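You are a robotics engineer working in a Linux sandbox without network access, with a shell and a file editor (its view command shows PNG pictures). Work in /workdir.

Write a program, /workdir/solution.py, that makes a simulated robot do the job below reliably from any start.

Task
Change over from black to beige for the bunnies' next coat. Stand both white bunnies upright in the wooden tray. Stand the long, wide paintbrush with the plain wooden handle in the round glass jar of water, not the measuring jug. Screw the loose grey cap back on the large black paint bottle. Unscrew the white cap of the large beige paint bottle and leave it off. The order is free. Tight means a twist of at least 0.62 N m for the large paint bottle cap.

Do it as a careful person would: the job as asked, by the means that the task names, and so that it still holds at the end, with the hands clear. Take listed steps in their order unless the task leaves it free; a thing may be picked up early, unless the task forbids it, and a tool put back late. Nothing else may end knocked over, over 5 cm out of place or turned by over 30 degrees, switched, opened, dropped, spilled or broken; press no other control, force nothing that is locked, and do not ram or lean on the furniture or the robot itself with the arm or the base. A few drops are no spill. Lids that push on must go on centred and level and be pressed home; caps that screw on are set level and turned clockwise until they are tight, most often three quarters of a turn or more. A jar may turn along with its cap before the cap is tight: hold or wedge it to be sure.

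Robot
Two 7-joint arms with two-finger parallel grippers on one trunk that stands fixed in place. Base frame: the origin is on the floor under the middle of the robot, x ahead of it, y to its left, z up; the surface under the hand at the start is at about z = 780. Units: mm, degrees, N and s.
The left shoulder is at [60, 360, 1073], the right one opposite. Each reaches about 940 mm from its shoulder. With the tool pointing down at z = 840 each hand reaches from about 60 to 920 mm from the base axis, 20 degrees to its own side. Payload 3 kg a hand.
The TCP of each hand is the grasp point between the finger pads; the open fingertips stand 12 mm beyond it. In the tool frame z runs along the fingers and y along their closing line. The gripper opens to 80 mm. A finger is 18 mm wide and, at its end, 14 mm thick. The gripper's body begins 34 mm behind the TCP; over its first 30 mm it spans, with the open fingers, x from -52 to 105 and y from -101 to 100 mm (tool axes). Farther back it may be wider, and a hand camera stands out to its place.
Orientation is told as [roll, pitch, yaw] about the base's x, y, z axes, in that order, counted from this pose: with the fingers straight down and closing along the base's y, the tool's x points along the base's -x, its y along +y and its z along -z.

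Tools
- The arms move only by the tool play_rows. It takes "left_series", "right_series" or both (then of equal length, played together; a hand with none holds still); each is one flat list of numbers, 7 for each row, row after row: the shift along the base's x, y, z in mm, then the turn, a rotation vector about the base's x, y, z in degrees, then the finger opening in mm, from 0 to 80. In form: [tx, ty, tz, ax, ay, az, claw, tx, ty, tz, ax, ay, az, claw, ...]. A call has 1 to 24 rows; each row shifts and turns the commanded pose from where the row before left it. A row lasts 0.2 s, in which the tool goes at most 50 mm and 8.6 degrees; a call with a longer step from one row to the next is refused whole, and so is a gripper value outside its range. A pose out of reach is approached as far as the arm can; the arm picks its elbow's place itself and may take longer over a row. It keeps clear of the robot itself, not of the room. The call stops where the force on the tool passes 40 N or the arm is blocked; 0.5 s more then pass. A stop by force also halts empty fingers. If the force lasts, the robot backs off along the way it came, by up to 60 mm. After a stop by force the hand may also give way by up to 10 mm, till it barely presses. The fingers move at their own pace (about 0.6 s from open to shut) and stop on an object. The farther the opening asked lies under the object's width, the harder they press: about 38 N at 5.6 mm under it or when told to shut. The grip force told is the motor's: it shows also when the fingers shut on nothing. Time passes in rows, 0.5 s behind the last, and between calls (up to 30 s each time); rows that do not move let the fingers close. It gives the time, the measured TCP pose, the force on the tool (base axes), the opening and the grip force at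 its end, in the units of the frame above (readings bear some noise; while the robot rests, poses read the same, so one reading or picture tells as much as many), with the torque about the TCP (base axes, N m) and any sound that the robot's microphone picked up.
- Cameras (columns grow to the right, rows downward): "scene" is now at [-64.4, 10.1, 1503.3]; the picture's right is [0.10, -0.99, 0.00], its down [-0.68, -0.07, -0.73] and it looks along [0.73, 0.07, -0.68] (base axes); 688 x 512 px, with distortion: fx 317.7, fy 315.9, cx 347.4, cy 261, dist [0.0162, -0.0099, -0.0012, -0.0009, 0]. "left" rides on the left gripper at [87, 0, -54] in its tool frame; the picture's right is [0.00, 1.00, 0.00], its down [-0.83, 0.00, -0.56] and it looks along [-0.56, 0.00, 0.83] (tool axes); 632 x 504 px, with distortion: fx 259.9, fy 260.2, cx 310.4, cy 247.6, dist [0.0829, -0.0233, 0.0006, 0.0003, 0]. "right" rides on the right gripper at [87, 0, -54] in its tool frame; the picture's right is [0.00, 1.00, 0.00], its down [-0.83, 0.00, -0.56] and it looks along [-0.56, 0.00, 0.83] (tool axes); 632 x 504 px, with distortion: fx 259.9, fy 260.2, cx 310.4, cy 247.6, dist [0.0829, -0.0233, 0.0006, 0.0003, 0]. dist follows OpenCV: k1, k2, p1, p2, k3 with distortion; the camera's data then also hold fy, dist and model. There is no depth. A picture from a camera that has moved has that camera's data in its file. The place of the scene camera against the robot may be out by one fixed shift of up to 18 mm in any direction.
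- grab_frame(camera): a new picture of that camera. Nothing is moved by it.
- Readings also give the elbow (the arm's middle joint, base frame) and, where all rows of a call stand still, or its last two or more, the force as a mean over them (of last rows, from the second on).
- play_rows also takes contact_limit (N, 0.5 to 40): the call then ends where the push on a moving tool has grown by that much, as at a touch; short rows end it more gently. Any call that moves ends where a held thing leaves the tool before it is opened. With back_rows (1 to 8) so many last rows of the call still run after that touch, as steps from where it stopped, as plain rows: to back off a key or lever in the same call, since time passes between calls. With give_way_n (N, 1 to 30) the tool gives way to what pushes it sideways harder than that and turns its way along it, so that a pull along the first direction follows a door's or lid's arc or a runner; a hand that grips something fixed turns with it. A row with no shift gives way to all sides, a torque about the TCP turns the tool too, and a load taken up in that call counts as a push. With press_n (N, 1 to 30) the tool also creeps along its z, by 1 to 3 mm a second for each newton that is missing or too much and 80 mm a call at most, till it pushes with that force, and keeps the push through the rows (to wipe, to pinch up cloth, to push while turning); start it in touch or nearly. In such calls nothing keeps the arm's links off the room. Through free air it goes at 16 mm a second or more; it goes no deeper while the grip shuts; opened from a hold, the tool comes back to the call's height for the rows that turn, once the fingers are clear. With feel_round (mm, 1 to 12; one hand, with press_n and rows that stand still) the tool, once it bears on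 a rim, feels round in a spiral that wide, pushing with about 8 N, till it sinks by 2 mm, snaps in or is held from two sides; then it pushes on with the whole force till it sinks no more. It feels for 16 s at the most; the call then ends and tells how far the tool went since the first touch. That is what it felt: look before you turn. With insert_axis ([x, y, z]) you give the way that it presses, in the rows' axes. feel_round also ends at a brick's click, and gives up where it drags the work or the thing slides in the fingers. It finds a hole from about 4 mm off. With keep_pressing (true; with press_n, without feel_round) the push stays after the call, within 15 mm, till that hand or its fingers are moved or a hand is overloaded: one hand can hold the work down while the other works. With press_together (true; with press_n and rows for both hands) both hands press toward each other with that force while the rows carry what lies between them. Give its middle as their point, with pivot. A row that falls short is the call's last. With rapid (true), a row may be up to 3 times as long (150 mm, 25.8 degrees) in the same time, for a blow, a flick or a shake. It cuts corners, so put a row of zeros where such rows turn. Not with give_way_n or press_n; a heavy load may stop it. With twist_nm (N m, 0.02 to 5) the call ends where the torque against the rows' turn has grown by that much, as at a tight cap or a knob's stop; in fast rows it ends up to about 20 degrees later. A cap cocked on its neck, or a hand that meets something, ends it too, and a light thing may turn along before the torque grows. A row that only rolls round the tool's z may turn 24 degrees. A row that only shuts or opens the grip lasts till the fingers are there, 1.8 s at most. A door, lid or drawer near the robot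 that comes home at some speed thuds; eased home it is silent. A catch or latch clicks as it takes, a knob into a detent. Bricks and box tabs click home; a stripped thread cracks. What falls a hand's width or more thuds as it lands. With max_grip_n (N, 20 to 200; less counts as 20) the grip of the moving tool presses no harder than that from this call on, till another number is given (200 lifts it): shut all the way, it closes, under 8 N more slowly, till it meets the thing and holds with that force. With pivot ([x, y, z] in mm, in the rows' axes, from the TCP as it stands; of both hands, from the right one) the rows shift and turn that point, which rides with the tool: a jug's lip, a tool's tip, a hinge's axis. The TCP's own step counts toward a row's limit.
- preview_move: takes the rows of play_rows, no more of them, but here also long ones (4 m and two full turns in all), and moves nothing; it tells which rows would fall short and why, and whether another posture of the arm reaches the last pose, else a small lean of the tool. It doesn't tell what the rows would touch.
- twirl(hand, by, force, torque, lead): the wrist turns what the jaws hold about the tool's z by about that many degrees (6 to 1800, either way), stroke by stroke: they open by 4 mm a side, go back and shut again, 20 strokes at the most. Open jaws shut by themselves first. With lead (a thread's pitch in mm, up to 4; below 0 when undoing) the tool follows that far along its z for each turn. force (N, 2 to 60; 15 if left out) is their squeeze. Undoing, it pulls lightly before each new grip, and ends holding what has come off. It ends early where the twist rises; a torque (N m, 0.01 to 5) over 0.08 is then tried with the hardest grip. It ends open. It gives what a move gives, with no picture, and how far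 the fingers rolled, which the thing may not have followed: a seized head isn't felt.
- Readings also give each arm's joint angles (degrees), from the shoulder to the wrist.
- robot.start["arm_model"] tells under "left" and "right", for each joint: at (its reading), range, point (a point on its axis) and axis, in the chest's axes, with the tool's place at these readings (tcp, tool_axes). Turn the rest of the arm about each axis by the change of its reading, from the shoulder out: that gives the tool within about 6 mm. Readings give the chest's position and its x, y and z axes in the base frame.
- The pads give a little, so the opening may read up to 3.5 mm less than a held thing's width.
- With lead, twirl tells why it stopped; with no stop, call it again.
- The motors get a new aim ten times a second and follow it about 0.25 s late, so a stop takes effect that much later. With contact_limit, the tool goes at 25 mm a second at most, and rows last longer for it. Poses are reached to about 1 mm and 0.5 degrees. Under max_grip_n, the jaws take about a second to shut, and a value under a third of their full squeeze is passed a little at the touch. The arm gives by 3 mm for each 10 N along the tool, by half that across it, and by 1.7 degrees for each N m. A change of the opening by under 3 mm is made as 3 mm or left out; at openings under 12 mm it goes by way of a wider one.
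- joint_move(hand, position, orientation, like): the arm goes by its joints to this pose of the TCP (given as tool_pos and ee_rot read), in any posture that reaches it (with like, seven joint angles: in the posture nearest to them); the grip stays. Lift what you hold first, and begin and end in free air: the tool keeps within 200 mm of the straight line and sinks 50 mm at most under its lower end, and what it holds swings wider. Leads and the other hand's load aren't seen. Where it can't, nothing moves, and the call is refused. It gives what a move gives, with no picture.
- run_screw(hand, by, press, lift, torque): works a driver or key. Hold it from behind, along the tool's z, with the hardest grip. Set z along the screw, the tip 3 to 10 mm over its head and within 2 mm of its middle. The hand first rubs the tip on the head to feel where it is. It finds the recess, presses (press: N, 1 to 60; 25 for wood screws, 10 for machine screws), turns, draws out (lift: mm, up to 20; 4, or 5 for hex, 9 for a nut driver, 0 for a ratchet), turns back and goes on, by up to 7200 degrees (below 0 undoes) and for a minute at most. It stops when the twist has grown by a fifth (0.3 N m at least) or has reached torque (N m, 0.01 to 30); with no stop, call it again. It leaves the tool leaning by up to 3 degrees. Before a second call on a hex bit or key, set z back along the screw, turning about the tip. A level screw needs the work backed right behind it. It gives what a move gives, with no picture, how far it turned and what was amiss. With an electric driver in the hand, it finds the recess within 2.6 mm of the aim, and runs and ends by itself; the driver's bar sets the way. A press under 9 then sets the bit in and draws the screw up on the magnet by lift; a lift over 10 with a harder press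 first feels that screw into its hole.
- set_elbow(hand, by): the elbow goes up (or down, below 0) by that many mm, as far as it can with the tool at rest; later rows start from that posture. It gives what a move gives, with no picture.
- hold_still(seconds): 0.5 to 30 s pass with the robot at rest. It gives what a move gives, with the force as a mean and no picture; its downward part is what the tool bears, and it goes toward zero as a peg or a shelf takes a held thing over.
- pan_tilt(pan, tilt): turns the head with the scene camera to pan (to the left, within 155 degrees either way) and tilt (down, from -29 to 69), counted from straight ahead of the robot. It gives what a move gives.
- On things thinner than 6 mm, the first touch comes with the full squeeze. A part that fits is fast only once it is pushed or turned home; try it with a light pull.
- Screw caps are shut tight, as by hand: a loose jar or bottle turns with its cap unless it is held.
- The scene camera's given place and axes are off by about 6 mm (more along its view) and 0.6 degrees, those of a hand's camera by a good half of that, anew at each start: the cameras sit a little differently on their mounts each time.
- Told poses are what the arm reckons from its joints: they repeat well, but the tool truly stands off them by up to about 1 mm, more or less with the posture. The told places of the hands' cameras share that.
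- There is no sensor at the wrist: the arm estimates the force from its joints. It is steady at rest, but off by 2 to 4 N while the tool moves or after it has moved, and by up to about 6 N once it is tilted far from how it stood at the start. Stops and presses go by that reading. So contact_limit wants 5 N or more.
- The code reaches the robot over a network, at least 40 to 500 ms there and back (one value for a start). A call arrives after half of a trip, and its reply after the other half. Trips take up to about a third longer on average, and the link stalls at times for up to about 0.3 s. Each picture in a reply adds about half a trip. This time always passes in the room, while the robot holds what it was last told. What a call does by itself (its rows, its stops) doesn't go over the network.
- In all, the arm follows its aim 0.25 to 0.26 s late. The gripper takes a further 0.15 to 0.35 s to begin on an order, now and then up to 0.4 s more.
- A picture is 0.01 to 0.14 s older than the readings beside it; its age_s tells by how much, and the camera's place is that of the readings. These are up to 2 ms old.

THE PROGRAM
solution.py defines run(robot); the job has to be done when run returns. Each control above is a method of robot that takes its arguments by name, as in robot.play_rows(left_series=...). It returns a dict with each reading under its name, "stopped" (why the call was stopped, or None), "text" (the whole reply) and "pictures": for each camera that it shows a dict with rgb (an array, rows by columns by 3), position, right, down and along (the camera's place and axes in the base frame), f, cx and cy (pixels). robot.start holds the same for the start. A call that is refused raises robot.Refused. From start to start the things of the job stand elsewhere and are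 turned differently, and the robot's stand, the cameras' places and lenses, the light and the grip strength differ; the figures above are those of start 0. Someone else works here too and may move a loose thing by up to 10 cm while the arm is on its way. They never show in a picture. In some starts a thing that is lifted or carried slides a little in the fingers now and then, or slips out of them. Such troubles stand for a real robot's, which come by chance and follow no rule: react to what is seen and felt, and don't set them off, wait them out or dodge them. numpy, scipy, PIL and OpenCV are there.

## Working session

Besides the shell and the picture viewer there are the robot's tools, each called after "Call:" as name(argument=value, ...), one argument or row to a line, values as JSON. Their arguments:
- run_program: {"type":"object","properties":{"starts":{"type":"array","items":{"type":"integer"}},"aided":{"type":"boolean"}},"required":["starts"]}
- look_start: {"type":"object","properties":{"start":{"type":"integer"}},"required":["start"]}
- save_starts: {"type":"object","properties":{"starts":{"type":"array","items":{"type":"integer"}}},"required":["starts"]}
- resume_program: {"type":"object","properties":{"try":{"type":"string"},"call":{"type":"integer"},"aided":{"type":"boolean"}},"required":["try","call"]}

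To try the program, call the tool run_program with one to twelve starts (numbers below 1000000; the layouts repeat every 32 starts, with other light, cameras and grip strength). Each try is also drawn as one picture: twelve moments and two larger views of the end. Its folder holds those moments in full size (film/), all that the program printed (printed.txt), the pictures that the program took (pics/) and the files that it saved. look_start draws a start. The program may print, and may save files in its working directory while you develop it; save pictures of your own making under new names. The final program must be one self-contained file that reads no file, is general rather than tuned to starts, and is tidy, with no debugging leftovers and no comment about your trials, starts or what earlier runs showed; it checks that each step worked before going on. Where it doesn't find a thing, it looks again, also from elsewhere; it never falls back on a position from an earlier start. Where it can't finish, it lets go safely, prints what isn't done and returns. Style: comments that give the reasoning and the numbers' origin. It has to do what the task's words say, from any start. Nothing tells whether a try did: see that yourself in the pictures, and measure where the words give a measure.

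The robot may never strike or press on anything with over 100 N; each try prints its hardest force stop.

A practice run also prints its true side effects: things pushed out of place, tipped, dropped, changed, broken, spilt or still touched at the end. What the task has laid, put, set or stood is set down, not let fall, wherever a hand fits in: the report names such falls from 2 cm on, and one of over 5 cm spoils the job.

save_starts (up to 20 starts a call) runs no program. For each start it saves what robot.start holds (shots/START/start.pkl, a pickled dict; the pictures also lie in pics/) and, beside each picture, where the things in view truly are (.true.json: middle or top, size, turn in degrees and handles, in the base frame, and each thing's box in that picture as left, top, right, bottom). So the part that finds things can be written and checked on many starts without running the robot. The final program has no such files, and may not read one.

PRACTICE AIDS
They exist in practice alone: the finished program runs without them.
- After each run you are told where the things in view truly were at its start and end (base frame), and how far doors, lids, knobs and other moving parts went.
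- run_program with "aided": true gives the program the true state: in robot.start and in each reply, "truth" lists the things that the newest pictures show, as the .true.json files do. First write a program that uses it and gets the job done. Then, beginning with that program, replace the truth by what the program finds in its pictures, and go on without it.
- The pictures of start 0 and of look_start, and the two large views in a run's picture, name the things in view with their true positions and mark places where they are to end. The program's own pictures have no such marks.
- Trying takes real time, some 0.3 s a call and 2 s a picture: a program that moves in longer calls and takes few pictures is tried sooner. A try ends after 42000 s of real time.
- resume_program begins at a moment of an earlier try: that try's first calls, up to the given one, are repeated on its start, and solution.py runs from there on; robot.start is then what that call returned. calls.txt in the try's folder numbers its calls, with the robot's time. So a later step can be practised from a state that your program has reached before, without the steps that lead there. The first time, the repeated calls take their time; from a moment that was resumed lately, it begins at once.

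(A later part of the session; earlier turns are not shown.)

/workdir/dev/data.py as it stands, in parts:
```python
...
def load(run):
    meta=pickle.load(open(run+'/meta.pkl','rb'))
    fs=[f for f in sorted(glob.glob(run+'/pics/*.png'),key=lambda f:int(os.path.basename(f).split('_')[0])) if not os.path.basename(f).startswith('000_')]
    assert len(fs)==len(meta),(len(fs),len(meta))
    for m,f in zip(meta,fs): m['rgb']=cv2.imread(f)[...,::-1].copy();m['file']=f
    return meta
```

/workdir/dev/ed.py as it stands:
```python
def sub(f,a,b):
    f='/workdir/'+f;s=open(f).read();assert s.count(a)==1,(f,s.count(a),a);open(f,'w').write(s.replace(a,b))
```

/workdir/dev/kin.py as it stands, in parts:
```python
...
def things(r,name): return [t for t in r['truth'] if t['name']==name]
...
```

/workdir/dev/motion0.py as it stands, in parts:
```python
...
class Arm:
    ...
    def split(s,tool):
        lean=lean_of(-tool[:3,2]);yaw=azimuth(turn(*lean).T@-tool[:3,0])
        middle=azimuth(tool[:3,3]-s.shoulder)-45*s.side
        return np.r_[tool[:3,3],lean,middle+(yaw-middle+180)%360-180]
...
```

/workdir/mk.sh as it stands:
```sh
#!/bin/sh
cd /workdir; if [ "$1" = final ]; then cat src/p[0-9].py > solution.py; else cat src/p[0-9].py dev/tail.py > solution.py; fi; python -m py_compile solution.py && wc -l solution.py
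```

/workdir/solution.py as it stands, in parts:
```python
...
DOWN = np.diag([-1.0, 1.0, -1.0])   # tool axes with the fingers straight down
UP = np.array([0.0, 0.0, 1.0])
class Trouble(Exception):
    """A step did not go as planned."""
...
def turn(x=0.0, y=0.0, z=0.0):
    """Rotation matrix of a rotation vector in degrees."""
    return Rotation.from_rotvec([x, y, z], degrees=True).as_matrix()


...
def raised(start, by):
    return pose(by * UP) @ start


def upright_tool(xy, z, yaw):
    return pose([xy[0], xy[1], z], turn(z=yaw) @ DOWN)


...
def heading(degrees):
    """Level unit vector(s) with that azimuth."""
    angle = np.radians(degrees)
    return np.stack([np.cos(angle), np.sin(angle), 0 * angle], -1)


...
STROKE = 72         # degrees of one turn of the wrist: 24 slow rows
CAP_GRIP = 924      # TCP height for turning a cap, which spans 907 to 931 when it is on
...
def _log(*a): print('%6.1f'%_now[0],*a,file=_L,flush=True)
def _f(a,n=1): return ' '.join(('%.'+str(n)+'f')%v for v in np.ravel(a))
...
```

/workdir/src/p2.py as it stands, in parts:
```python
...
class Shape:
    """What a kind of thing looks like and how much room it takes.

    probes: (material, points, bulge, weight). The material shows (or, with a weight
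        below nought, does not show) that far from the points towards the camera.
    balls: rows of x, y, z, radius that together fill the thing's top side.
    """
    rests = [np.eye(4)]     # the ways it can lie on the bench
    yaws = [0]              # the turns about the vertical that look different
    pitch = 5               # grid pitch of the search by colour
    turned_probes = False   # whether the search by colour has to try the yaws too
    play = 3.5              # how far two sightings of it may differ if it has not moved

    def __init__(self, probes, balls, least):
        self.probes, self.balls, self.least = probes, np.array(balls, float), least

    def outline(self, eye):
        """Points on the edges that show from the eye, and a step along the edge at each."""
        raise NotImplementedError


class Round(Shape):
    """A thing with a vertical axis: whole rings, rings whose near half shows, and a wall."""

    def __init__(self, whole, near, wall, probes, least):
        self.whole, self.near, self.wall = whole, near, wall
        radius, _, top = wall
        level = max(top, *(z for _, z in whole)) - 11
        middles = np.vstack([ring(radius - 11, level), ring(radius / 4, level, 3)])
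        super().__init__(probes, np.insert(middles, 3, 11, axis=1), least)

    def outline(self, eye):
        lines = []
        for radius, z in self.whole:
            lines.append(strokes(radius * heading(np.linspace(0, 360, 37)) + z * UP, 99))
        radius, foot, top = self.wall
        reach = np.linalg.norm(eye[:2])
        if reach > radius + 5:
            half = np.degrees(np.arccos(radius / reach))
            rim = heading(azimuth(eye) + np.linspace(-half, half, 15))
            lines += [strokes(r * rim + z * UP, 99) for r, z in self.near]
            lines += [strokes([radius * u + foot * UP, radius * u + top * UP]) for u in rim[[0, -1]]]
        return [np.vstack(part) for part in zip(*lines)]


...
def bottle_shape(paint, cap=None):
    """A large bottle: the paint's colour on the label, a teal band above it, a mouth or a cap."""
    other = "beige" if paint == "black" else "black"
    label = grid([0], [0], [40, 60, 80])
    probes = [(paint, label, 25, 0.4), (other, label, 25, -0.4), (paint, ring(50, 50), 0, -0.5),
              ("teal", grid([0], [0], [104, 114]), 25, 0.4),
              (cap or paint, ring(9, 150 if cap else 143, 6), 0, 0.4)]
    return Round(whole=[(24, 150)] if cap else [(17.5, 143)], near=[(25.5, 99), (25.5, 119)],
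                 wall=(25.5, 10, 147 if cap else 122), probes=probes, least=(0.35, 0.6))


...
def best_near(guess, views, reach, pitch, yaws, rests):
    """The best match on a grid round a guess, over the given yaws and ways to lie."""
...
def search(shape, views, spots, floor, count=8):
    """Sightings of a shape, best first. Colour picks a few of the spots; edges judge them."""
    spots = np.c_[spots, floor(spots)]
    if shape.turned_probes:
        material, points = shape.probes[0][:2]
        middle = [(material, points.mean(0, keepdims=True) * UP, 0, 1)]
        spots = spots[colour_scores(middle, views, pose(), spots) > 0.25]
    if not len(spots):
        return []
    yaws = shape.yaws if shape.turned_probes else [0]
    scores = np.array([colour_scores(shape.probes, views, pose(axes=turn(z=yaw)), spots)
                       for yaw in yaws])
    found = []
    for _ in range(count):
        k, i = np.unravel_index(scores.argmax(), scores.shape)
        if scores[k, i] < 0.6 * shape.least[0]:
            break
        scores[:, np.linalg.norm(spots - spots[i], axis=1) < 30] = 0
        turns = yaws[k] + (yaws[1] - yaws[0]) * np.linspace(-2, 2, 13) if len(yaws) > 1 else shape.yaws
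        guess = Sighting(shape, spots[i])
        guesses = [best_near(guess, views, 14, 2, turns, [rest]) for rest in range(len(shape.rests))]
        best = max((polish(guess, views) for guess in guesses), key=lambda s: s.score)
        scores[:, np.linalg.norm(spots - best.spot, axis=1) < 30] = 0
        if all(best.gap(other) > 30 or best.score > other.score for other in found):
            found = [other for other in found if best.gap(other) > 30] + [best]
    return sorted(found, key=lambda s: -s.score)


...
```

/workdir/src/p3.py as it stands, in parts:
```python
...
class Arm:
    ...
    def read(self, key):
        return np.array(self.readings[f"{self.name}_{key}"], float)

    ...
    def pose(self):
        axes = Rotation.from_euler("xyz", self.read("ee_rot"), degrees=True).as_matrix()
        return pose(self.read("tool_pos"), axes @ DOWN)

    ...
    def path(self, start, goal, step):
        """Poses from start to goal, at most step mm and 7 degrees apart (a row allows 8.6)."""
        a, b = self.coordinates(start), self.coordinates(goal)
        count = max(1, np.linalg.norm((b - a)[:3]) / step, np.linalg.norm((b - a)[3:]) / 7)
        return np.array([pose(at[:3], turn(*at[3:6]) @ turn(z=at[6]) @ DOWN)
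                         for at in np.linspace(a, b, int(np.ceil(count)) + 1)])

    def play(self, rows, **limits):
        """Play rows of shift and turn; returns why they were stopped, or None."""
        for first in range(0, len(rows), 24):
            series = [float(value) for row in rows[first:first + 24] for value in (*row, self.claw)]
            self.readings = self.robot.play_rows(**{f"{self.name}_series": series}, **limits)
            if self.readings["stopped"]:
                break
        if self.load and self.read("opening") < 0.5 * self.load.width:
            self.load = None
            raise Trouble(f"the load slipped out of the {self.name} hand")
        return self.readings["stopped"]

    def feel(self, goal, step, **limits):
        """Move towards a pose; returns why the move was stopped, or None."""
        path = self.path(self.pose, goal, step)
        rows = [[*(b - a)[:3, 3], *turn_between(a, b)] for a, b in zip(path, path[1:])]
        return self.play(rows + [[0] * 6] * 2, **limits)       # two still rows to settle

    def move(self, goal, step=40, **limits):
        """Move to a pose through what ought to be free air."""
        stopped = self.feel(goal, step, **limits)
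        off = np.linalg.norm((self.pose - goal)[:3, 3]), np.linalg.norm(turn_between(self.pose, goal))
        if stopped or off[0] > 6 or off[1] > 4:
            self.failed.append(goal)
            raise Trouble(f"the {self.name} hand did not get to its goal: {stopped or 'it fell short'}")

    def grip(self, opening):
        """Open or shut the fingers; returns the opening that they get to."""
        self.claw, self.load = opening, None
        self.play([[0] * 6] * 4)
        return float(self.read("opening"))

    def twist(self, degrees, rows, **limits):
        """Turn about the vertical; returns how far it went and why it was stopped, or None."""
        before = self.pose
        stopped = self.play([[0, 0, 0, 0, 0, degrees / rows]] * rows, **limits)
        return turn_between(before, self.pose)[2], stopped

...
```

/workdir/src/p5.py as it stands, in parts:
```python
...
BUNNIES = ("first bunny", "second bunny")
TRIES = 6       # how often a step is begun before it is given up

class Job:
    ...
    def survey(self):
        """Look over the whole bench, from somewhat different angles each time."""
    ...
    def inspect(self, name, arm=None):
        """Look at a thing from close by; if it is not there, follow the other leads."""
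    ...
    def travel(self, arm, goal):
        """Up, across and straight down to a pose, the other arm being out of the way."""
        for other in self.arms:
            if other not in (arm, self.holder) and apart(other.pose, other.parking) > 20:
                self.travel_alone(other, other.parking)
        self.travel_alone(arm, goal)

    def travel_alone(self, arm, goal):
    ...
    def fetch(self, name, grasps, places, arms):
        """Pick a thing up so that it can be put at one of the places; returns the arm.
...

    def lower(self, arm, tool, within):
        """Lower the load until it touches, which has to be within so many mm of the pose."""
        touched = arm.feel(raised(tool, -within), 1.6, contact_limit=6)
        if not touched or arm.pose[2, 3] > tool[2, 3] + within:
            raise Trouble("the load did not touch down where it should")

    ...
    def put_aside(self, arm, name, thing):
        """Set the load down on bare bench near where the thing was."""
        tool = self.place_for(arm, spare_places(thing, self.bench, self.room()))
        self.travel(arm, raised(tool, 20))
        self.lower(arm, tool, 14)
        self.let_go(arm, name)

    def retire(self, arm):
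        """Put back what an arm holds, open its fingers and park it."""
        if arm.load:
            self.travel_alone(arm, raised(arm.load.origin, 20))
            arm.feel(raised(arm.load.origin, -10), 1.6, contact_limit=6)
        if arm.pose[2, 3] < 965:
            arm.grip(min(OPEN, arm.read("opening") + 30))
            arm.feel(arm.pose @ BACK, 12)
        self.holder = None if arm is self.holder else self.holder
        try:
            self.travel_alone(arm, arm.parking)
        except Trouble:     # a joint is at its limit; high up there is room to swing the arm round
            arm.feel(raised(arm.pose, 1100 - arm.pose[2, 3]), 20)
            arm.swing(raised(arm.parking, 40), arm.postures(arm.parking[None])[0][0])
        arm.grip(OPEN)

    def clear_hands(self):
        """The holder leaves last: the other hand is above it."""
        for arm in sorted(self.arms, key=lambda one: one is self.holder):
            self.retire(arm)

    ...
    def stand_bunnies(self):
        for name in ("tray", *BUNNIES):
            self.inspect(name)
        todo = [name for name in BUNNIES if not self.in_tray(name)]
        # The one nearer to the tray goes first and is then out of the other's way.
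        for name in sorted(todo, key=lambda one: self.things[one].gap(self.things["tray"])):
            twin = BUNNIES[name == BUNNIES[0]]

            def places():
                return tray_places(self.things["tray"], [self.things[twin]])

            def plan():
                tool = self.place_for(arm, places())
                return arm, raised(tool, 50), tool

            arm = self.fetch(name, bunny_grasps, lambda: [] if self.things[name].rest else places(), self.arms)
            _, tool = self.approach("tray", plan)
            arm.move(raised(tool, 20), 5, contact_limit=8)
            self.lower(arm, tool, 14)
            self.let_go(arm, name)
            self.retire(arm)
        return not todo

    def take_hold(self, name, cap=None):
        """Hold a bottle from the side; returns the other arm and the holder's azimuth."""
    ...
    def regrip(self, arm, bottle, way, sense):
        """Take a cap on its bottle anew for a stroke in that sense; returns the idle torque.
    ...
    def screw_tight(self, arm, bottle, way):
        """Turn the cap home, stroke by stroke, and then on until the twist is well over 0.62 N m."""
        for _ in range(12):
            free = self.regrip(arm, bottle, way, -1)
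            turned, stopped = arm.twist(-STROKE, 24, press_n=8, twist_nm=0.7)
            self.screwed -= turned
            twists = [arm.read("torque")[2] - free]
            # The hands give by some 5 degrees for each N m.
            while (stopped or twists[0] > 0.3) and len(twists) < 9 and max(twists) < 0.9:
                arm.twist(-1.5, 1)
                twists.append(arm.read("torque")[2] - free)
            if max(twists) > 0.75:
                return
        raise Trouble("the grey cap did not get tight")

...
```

View /workdir/v/a.png

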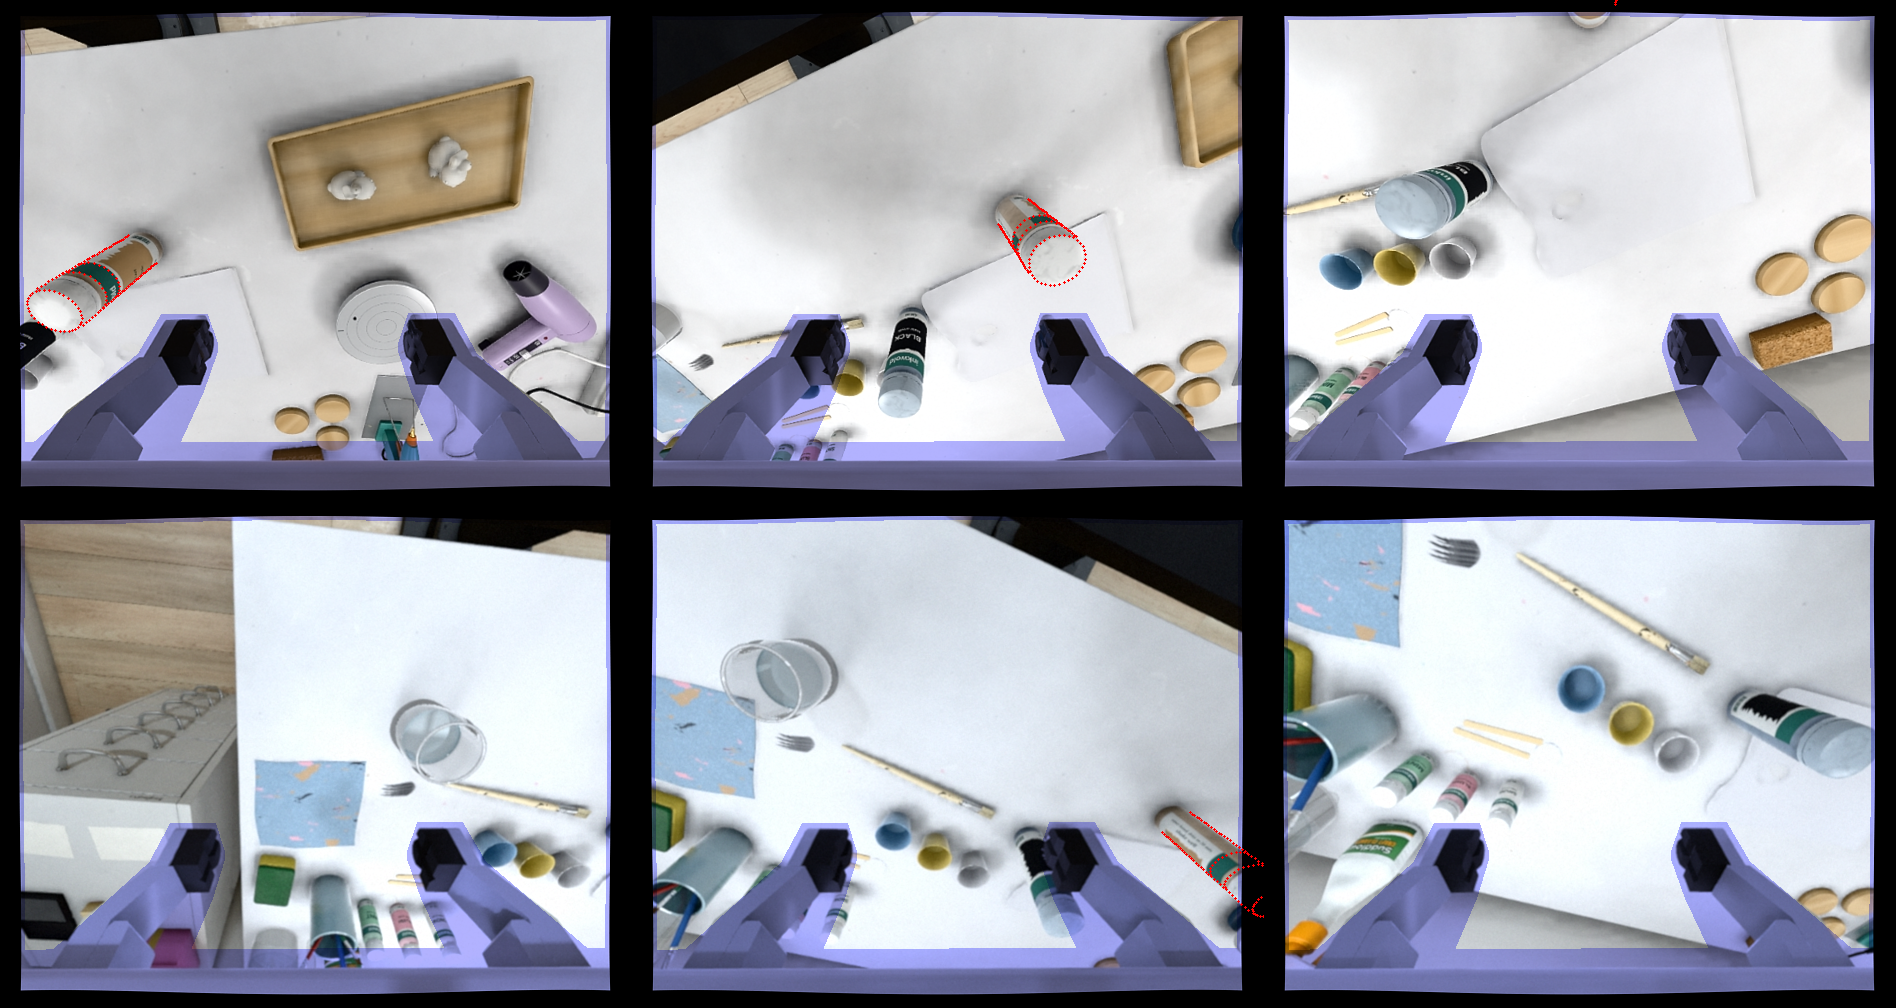

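```bash
cd /workdir && python - <<'EOF'
import sys;sys.path.insert(0,'dev')
from ed import sub
sub('src/p1.py','''    "teal":''','''    "brown": ((-2.30, 0.420, -0.900), (0.70, 0.200, 0.400)),
    "teal":''')
sub('src/p2.py','''    other = "beige" if paint == "black" else "black"
''','''    other, mouth = ("beige", "black") if paint == "black" else ("black", "brown")
''')
sub('src/p2.py','(cap or paint, ring','(cap or mouth, ring')
sub('src/p2.py','''    play = 3.5  ''','''    reach = 14              # how far from a spot of the right colour the outline may lie
    play = 3.5  ''')
sub('src/p2.py','''    """A thing with a vertical axis: whole rings, rings whose near half shows, and a wall."""
''','''    """A thing with a vertical axis: whole rings, rings whose near half shows, and a wall."""
    reach = 32      # there are no yaws to try, so a wide search is cheap
''')
sub('src/p2.py','best_near(guess, views, 14, 2, turns, [rest]) for rest in range(len(shape.rests))]','best_near(guess, views, shape.reach, 2, turns, [rest])\n                   for rest in range(len(shape.rests))]')
sub('src/p3.py','''    def twist(self, degrees, rows, **limits):
        """Turn about the vertical; returns how far it went and why it was stopped, or None."""
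        before = self.pose
        stopped = self.play([[0, 0, 0, 0, 0, degrees / rows]] * rows, **limits)
''','''    def twist(self, degrees, count, sink=0, **limits):
        """Sink, turn about the vertical, and return how far it went and why it was stopped."""
        before, rows = self.pose, np.zeros((count, 6))
        rows[0, 2], rows[:, 5] = -sink, degrees / count
        stopped = self.play(rows, **limits)
''')
sub('src/p3.py','''        if self.load and self.read("opening") < 0.5 * self.load.width:
            self.load = None
            raise Trouble(f"the load slipped out of the {self.name} hand")
''','''        opening = self.read("opening")
        if self.load and opening < 3:
            self.load = None
            raise Trouble(f"the load slipped out of the {self.name} hand")
        if self.load and opening < self.load.width - 5:
            self.load.width = opening
            raise Trouble(f"the load slid half out of the {self.name} hand")
''')
sub('src/p5.py','''            turned, stopped = arm.twist(-STROKE, 24, press_n=8, twist_nm=0.7)
''','''            # Sinking by 2 mm presses the cap onto its thread with some 6 N.
            turned, stopped = arm.twist(-STROKE, 24, sink=2, twist_nm=0.7)
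''')
sub('src/p5.py','len(twists) < 9 and','len(twists) < 11 and')
sub('src/p5.py','''    def lower(self, arm, tool, within):
        """Lower the load until it touches, which has to be within so many mm of the pose."""
        touched = arm.feel(raised(tool, -within), 1.6, contact_limit=6)
        if not touched or arm.pose[2, 3] > tool[2, 3] + within:
''','''    def lower(self, arm, tool, early):
        """Lower the load until it touches, which may be at most so many mm above the pose."""
        touched = arm.feel(raised(tool, -12), 1.6, contact_limit=6)
        if not touched or arm.pose[2, 3] > tool[2, 3] + early:
''')
sub('src/p5.py','''        self.travel(arm, raised(tool, 20))
        self.lower(arm, tool, 14)
''','''        self.travel(arm, raised(tool, 32))
        self.lower(arm, tool, 30)
''')
sub('src/p5.py','''            self.travel_alone(arm, raised(arm.load.origin, 20))
''','''            self.travel_alone(arm, raised(arm.load.origin, 32))
''')
sub('src/p5.py','''            arm.move(raised(tool, 20), 5, contact_limit=8)
            self.lower(arm, tool, 14)
''','''            arm.move(raised(tool, 26), 5, contact_limit=8)
            self.lower(arm, tool, 12)       # the rim is 16 mm above the floor
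''')
EOF
cat > dev/e8.py <<'EOF'

def _run(robot):
    job=Job(robot);job.survey();job.inspect("black bottle")
    turner,way=job.take_hold("black bottle",job.inspect("grey cap"));bottle=job.things["black bottle"]
    above=[(pose(bottle.spot+220*UP,turn(z=yaw)),0) for yaw in range(0,360,30)]
    job.fetch("grey cap",cap_grasps,lambda:above,[turner]);turner.load=None
    def tr(tag):
        r=robot.grab_frame(camera=turner.name);t=min([t for t in r['truth'] if t['name']=='large paint bottle cap' and 'centre' in t] or [dict(centre=[0,0,0],tilt=-1,yaw=0)],key=lambda t:np.linalg.norm((t['centre']-bottle.spot)[:2]))
        _log('##',tag,'cap',t['centre'],'tilt',t['tilt'],'yaw',t['yaw'],'tcp',_f(turner.pose[:3,3]),'F',_f(turner.read('ft_force')),'op',turner.read('opening'))
    base=upright_tool(bottle.spot,926,way)
    job.travel(turner,raised(base,30))
    for off,tilt,strokes in ((2.5,0,0),(4,0,0),(6,0,0),(9,0,0),(0,5,0),(0,10,0),(0,15,0),(3,10,3)):
        tool=pose(off*heading(way))@base@pose(axes=turn(y=tilt))
        turner.move(raised(tool,30));turner.feel(raised(tool,-12),1.6,contact_limit=6);tr('touch %s %s'%(off,tilt))
        if turner.pose[2,3]<936:
            turner.grip(64);tr('  open');job.regrip(turner,bottle,way,-1);tr('  regrip')
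            for k in range(strokes):
                turner.twist(-STROKE,24,sink=2,twist_nm=0.7);tr('  stroke');job.regrip(turner,bottle,way,-1)
        if not strokes: turner.feel(raised(turner.pose,30),3,contact_limit=10);tr('  up')
    job.screw_tight(turner,bottle,way);tr('end');job.clear_hands()
EOF
./mk.sh; cat dev/e8.py >> solution.py
```

```text
1518 solution.py
```

Call:
run_program(
  starts=[0],
  aided=true,
)

```text
start 0: the program ran to its end; ended at 294 s after 140 calls; force stops 0; side effects: none; picture: runs/016_start0/film.png
truly, at the start (base frame, mm): bunny figurine middle [591.0, 127.0, 810.0], turned 90.0 degrees; wooden tray top [360.0, 300.0, 785.0], turned -90.0 degrees; bunny figurine middle [650.0, 68.0, 810.0], turned 91.0 degrees; wide flat paintbrush middle [535.0, -306.0, 785.0], turned 82.0 degrees; rinse jar middle [400.0, -360.0, 828.0], turned -90.0 degrees; large paint bottle middle [577.0, -98.0, 851.0], turned -112.0 degrees; large paint bottle middle [380.0, -10.0, 851.0], turned -90.0 degrees; large paint bottle cap middle [380.0, -10.0, 919.0], turned -90.0 degrees; lower palette sheet middle [627.0, 90.0, 780.0], its own corners [[505.0, 226.0, 783.0], [518.0, -39.0, 781.0], [742.0, -41.0, 780.0], [735.0, 240.0, 786.0]], 100% lying open; upper palette sheet middle [631.0, 83.0, 781.0], its own corners [[504.0, 220.0, 783.0], [535.0, -63.0, 786.0], [749.0, -54.0, 785.0], [734.0, 238.0, 787.0]], 100% lying open; wooden tray middle [360.0, 300.0, 791.0], turned -90.0 degrees; paint cup middle [625.0, -320.0, 798.0], turned -90.0 degrees; large paint bottle cap middle [420.0, -200.0, 792.0], turned -90.0 degrees; paint cup middle [645.0, -245.0, 798.0], turned -90.0 degrees; banding wheel plate middle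 [600.0, 445.0, 820.0], turned to 0.0 degrees (shut 0.0, open 360.0); small paint bottle cap middle [810.0, -365.0, 865.0], turned -76.0 degrees
truly, at the end (base frame, mm): bunny figurine middle [591.0, 127.0, 810.0], turned 90.0 degrees; wooden tray top [360.0, 300.0, 785.0], turned -90.0 degrees; bunny figurine middle [650.0, 68.0, 810.0], turned 91.0 degrees; wide flat paintbrush middle [535.0, -306.0, 785.0], turned 82.0 degrees; rinse jar middle [400.0, -360.0, 828.0], turned -90.0 degrees; large paint bottle middle [577.0, -100.0, 851.0], turned -124.0 degrees; large paint bottle middle [380.0, -10.0, 851.0], turned -90.0 degrees; banding wheel plate middle [600.0, 445.0, 820.0], turned to 0.0 degrees (shut 0.0, open 360.0); wooden tray middle [360.0, 300.0, 791.0], turned -90.0 degrees; banding wheel middle [600.0, 445.0, 797.0], turned -90.0 degrees; cleaning rag middle [583.0, -637.0, 781.0], its own corners [[491.0, -558.0, 781.0], [503.0, -725.0, 781.0], [670.0, -714.0, 783.0], [658.0, -547.0, 781.0]], 100% lying open; craft dryer middle [630.0, 644.0, 809.0], turned -135.0 degrees; paint cup middle [625.0, -320.0, 798.0], turned -90.0 degrees; fine paintbrush middle [753.0, -579.0, 862.0], turned 153.0 degrees; small flat paintbrush middle [772.0, -599.0, 866.0], turned -98.0 degrees; medium flat paintbrush middle [789.0, -566.0, 875.0], turned 23.0 degrees
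truly, parts that move: banding wheel plate turns from 0 (shut) to 360 (open) degrees: 0 at the start, 0 to 0 on the way, 0 at the end; craft dryer switch slides from 0 (shut) to 12 (open) mm: 0 at the start, 0 to 0 on the way, 0 at the end
time 293 cpu 17 pictures 16
```

```bash
cd /workdir; grep -E "##|twist|TROUBLE|held|grip" runs/016_start0/log.txt | cut -c1-170
```

```text
  90.4   grip left 47.9 F 37.3 T 0.02
 100.2 held BLACK_OPEN(578 -98 780 y0 r0 c0.74 e1.26) err 0.8 0.0 82.5 q 16 40 16 104 88 53 -141 ik 9 42 25 104 84 49 -141
 122.0   grip right 51.1 F 37.9 T -0.06
 139.7 ## touch 2.5 0 cap [578.0, -96.0, 935.0] tilt 0 yaw 64.0 tcp 578.3 -95.3 938.5 F -1.1 -0.2 -1.8 op 51.1
 143.1 ##   up cap [579.0, -96.0, 965.0] tilt 0 yaw 64.0 tcp 578.9 -95.2 968.2 F -0.7 -1.9 -4.4 op 51.1
 148.2 ## touch 4 0 cap [578.0, -94.0, 935.0] tilt 0 yaw 65.0 tcp 577.8 -93.6 938.3 F -2.9 -0.6 -1.8 op 51.1
 151.6 ##   up cap [577.0, -95.0, 965.0] tilt 0 yaw 65.0 tcp 577.4 -94.3 968.3 F -1.1 -0.4 -1.8 op 51.1
 154.9 ## touch 6 0 cap [579.0, -92.0, 950.0] tilt 0 yaw 64.0 tcp 578.8 -91.5 953.3 F -1.1 -2.9 0.3 op 51.1
 158.3 ##   up cap [578.0, -92.0, 980.0] tilt 1 yaw 64.0 tcp 578.8 -91.2 983.3 F 0.9 -1.7 -2.7 op 51.1
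 161.5 ## touch 9 0 cap [579.0, -90.0, 950.0] tilt 0 yaw 64.0 tcp 578.9 -89.3 954.1 F -0.5 -0.5 -0.2 op 51.1
 164.9 ##   up cap [579.0, -90.0, 980.0] tilt 0 yaw 64.0 tcp 579.2 -89.6 983.6 F -0.6 -0.3 -2.6 op 51.1
 169.7 ## touch 0 5 cap [578.0, -99.0, 937.0] tilt 5 yaw 65.0 tcp 578.0 -97.8 940.4 F -0.7 0.0 -2.8 op 51.1
 173.1 ##   up cap [577.0, -99.0, 967.0] tilt 5 yaw 65.0 tcp 577.8 -98.0 970.4 F -1.5 -2.2 -1.2 op 51.1
 177.9 ## touch 0 10 cap [578.0, -99.0, 939.0] tilt 10 yaw 64.0 tcp 577.7 -98.0 942.1 F -0.1 -4.0 -1.4 op 51.1
 181.3 ##   up cap [577.0, -99.0, 969.0] tilt 10 yaw 64.0 tcp 577.8 -97.8 971.9 F -2.3 -1.0 -2.5 op 51.1
 185.9 ## touch 0 15 cap [578.0, -100.0, 941.0] tilt 15 yaw 64.0 tcp 578.0 -97.9 944.1 F 0.8 0.8 -2.3 op 51.1
 189.3 ##   up cap [577.0, -100.0, 971.0] tilt 15 yaw 64.0 tcp 577.6 -98.1 974.0 F -1.0 -2.3 -3.3 op 51.1
 194.0 ## touch 3 10 cap [578.0, -97.0, 938.0] tilt 10 yaw 64.0 tcp 578.4 -95.2 941.6 F -0.5 -2.2 -0.4 op 51.1
 199.2   twist -3 -2.7 T -0.13 other -0.1 F 0.4 -0.5 -3.0 z 924.5
 201.4   grip right 51.1 F 38.0 T -0.12
 206.9   twist -72 -72.0 T -0.03 other -0.14 F -2.6 -2.5 4.1 z 924.1
 213.4   twist -3 -3.1 T -0.07 other -0.13 F -0.8 -1.7 -3.2 z 922.2
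 215.4   grip right 51.1 F 38.1 T -0.1
 220.8   twist -72 -71.7 T -0.09 other 0.0 F -1.6 -0.1 2.0 z 921.8
 227.4   twist -3 -2.7 T -0.15 other 0.0 F 0.7 -1.3 -1.7 z 922.1
 229.3   grip right 51.1 F 38.7 T -0.15
 234.8   twist -72 -72.3 T -0.07 other -0.05 F -3.4 -4.0 1.2 z 921.5
 240.9   twist -3 -2.8 T -0.01 other -0.05 F -1.8 -1.7 -3.2 z 923.5
 242.8   grip right 51.1 F 37.5 T -0.02
 248.3   twist -72 -72.2 T -0.07 other -0.1 F -3.8 -2.1 2.0 z 923.0
 254.4   twist -3 -3.1 T -0.21 other -0.08 F -0.3 -1.6 -1.8 z 924.0
 256.3   grip right 51.1 F 37.6 T -0.19
 261.6   twist -72 -59.2 T -0.23 other 0.15 F -0.8 -1.6 -5.0 z 923.6
 262.6   twist -1.5 -0.7 T -0.05 other -0.08 F -0.8 -2.2 -5.4 z 923.5
 263.5   twist -1.5 -0.8 T 0.46 other -0.54 F -1.2 -1.8 -4.6 z 923.5
 264.4   twist -1.5 -1.3 T 0.6 other -0.7 F -0.8 -1.8 -3.4 z 923.5
 265.3   twist -1.5 -1.9 T 0.43 other -0.69 F 0.3 -1.3 -1.6 z 923.5
 266.2   twist -1.5 -1.7 T 0.34 other -0.6 F -0.3 -2.0 -2.6 z 923.5
 267.1   twist -1.5 -1.4 T 0.39 other -0.61 F -1.4 -4.4 -2.8 z 923.5
 268.0   twist -1.5 -1.6 T 0.13 other -0.46 F -2.0 -5.5 -3.4 z 923.4
 268.9   twist -1.5 -1.3 T 0.25 other -0.6 F -0.8 -2.9 -3.1 z 923.5
 269.8   twist -1.5 -1.7 T 0.29 other -0.44 F -2.2 -3.1 -2.5 z 923.6
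 270.7   twist -1.5 -0.9 T 0.59 other -0.72 F -1.7 -3.4 -2.0 z 923.6
 270.7 ## end cap [577.0, -98.0, 919.0] tilt 0 yaw 65.0 tcp 576.8 -97.7 923.6 F -1.7 -3.4 -2.0 op 51.1
```

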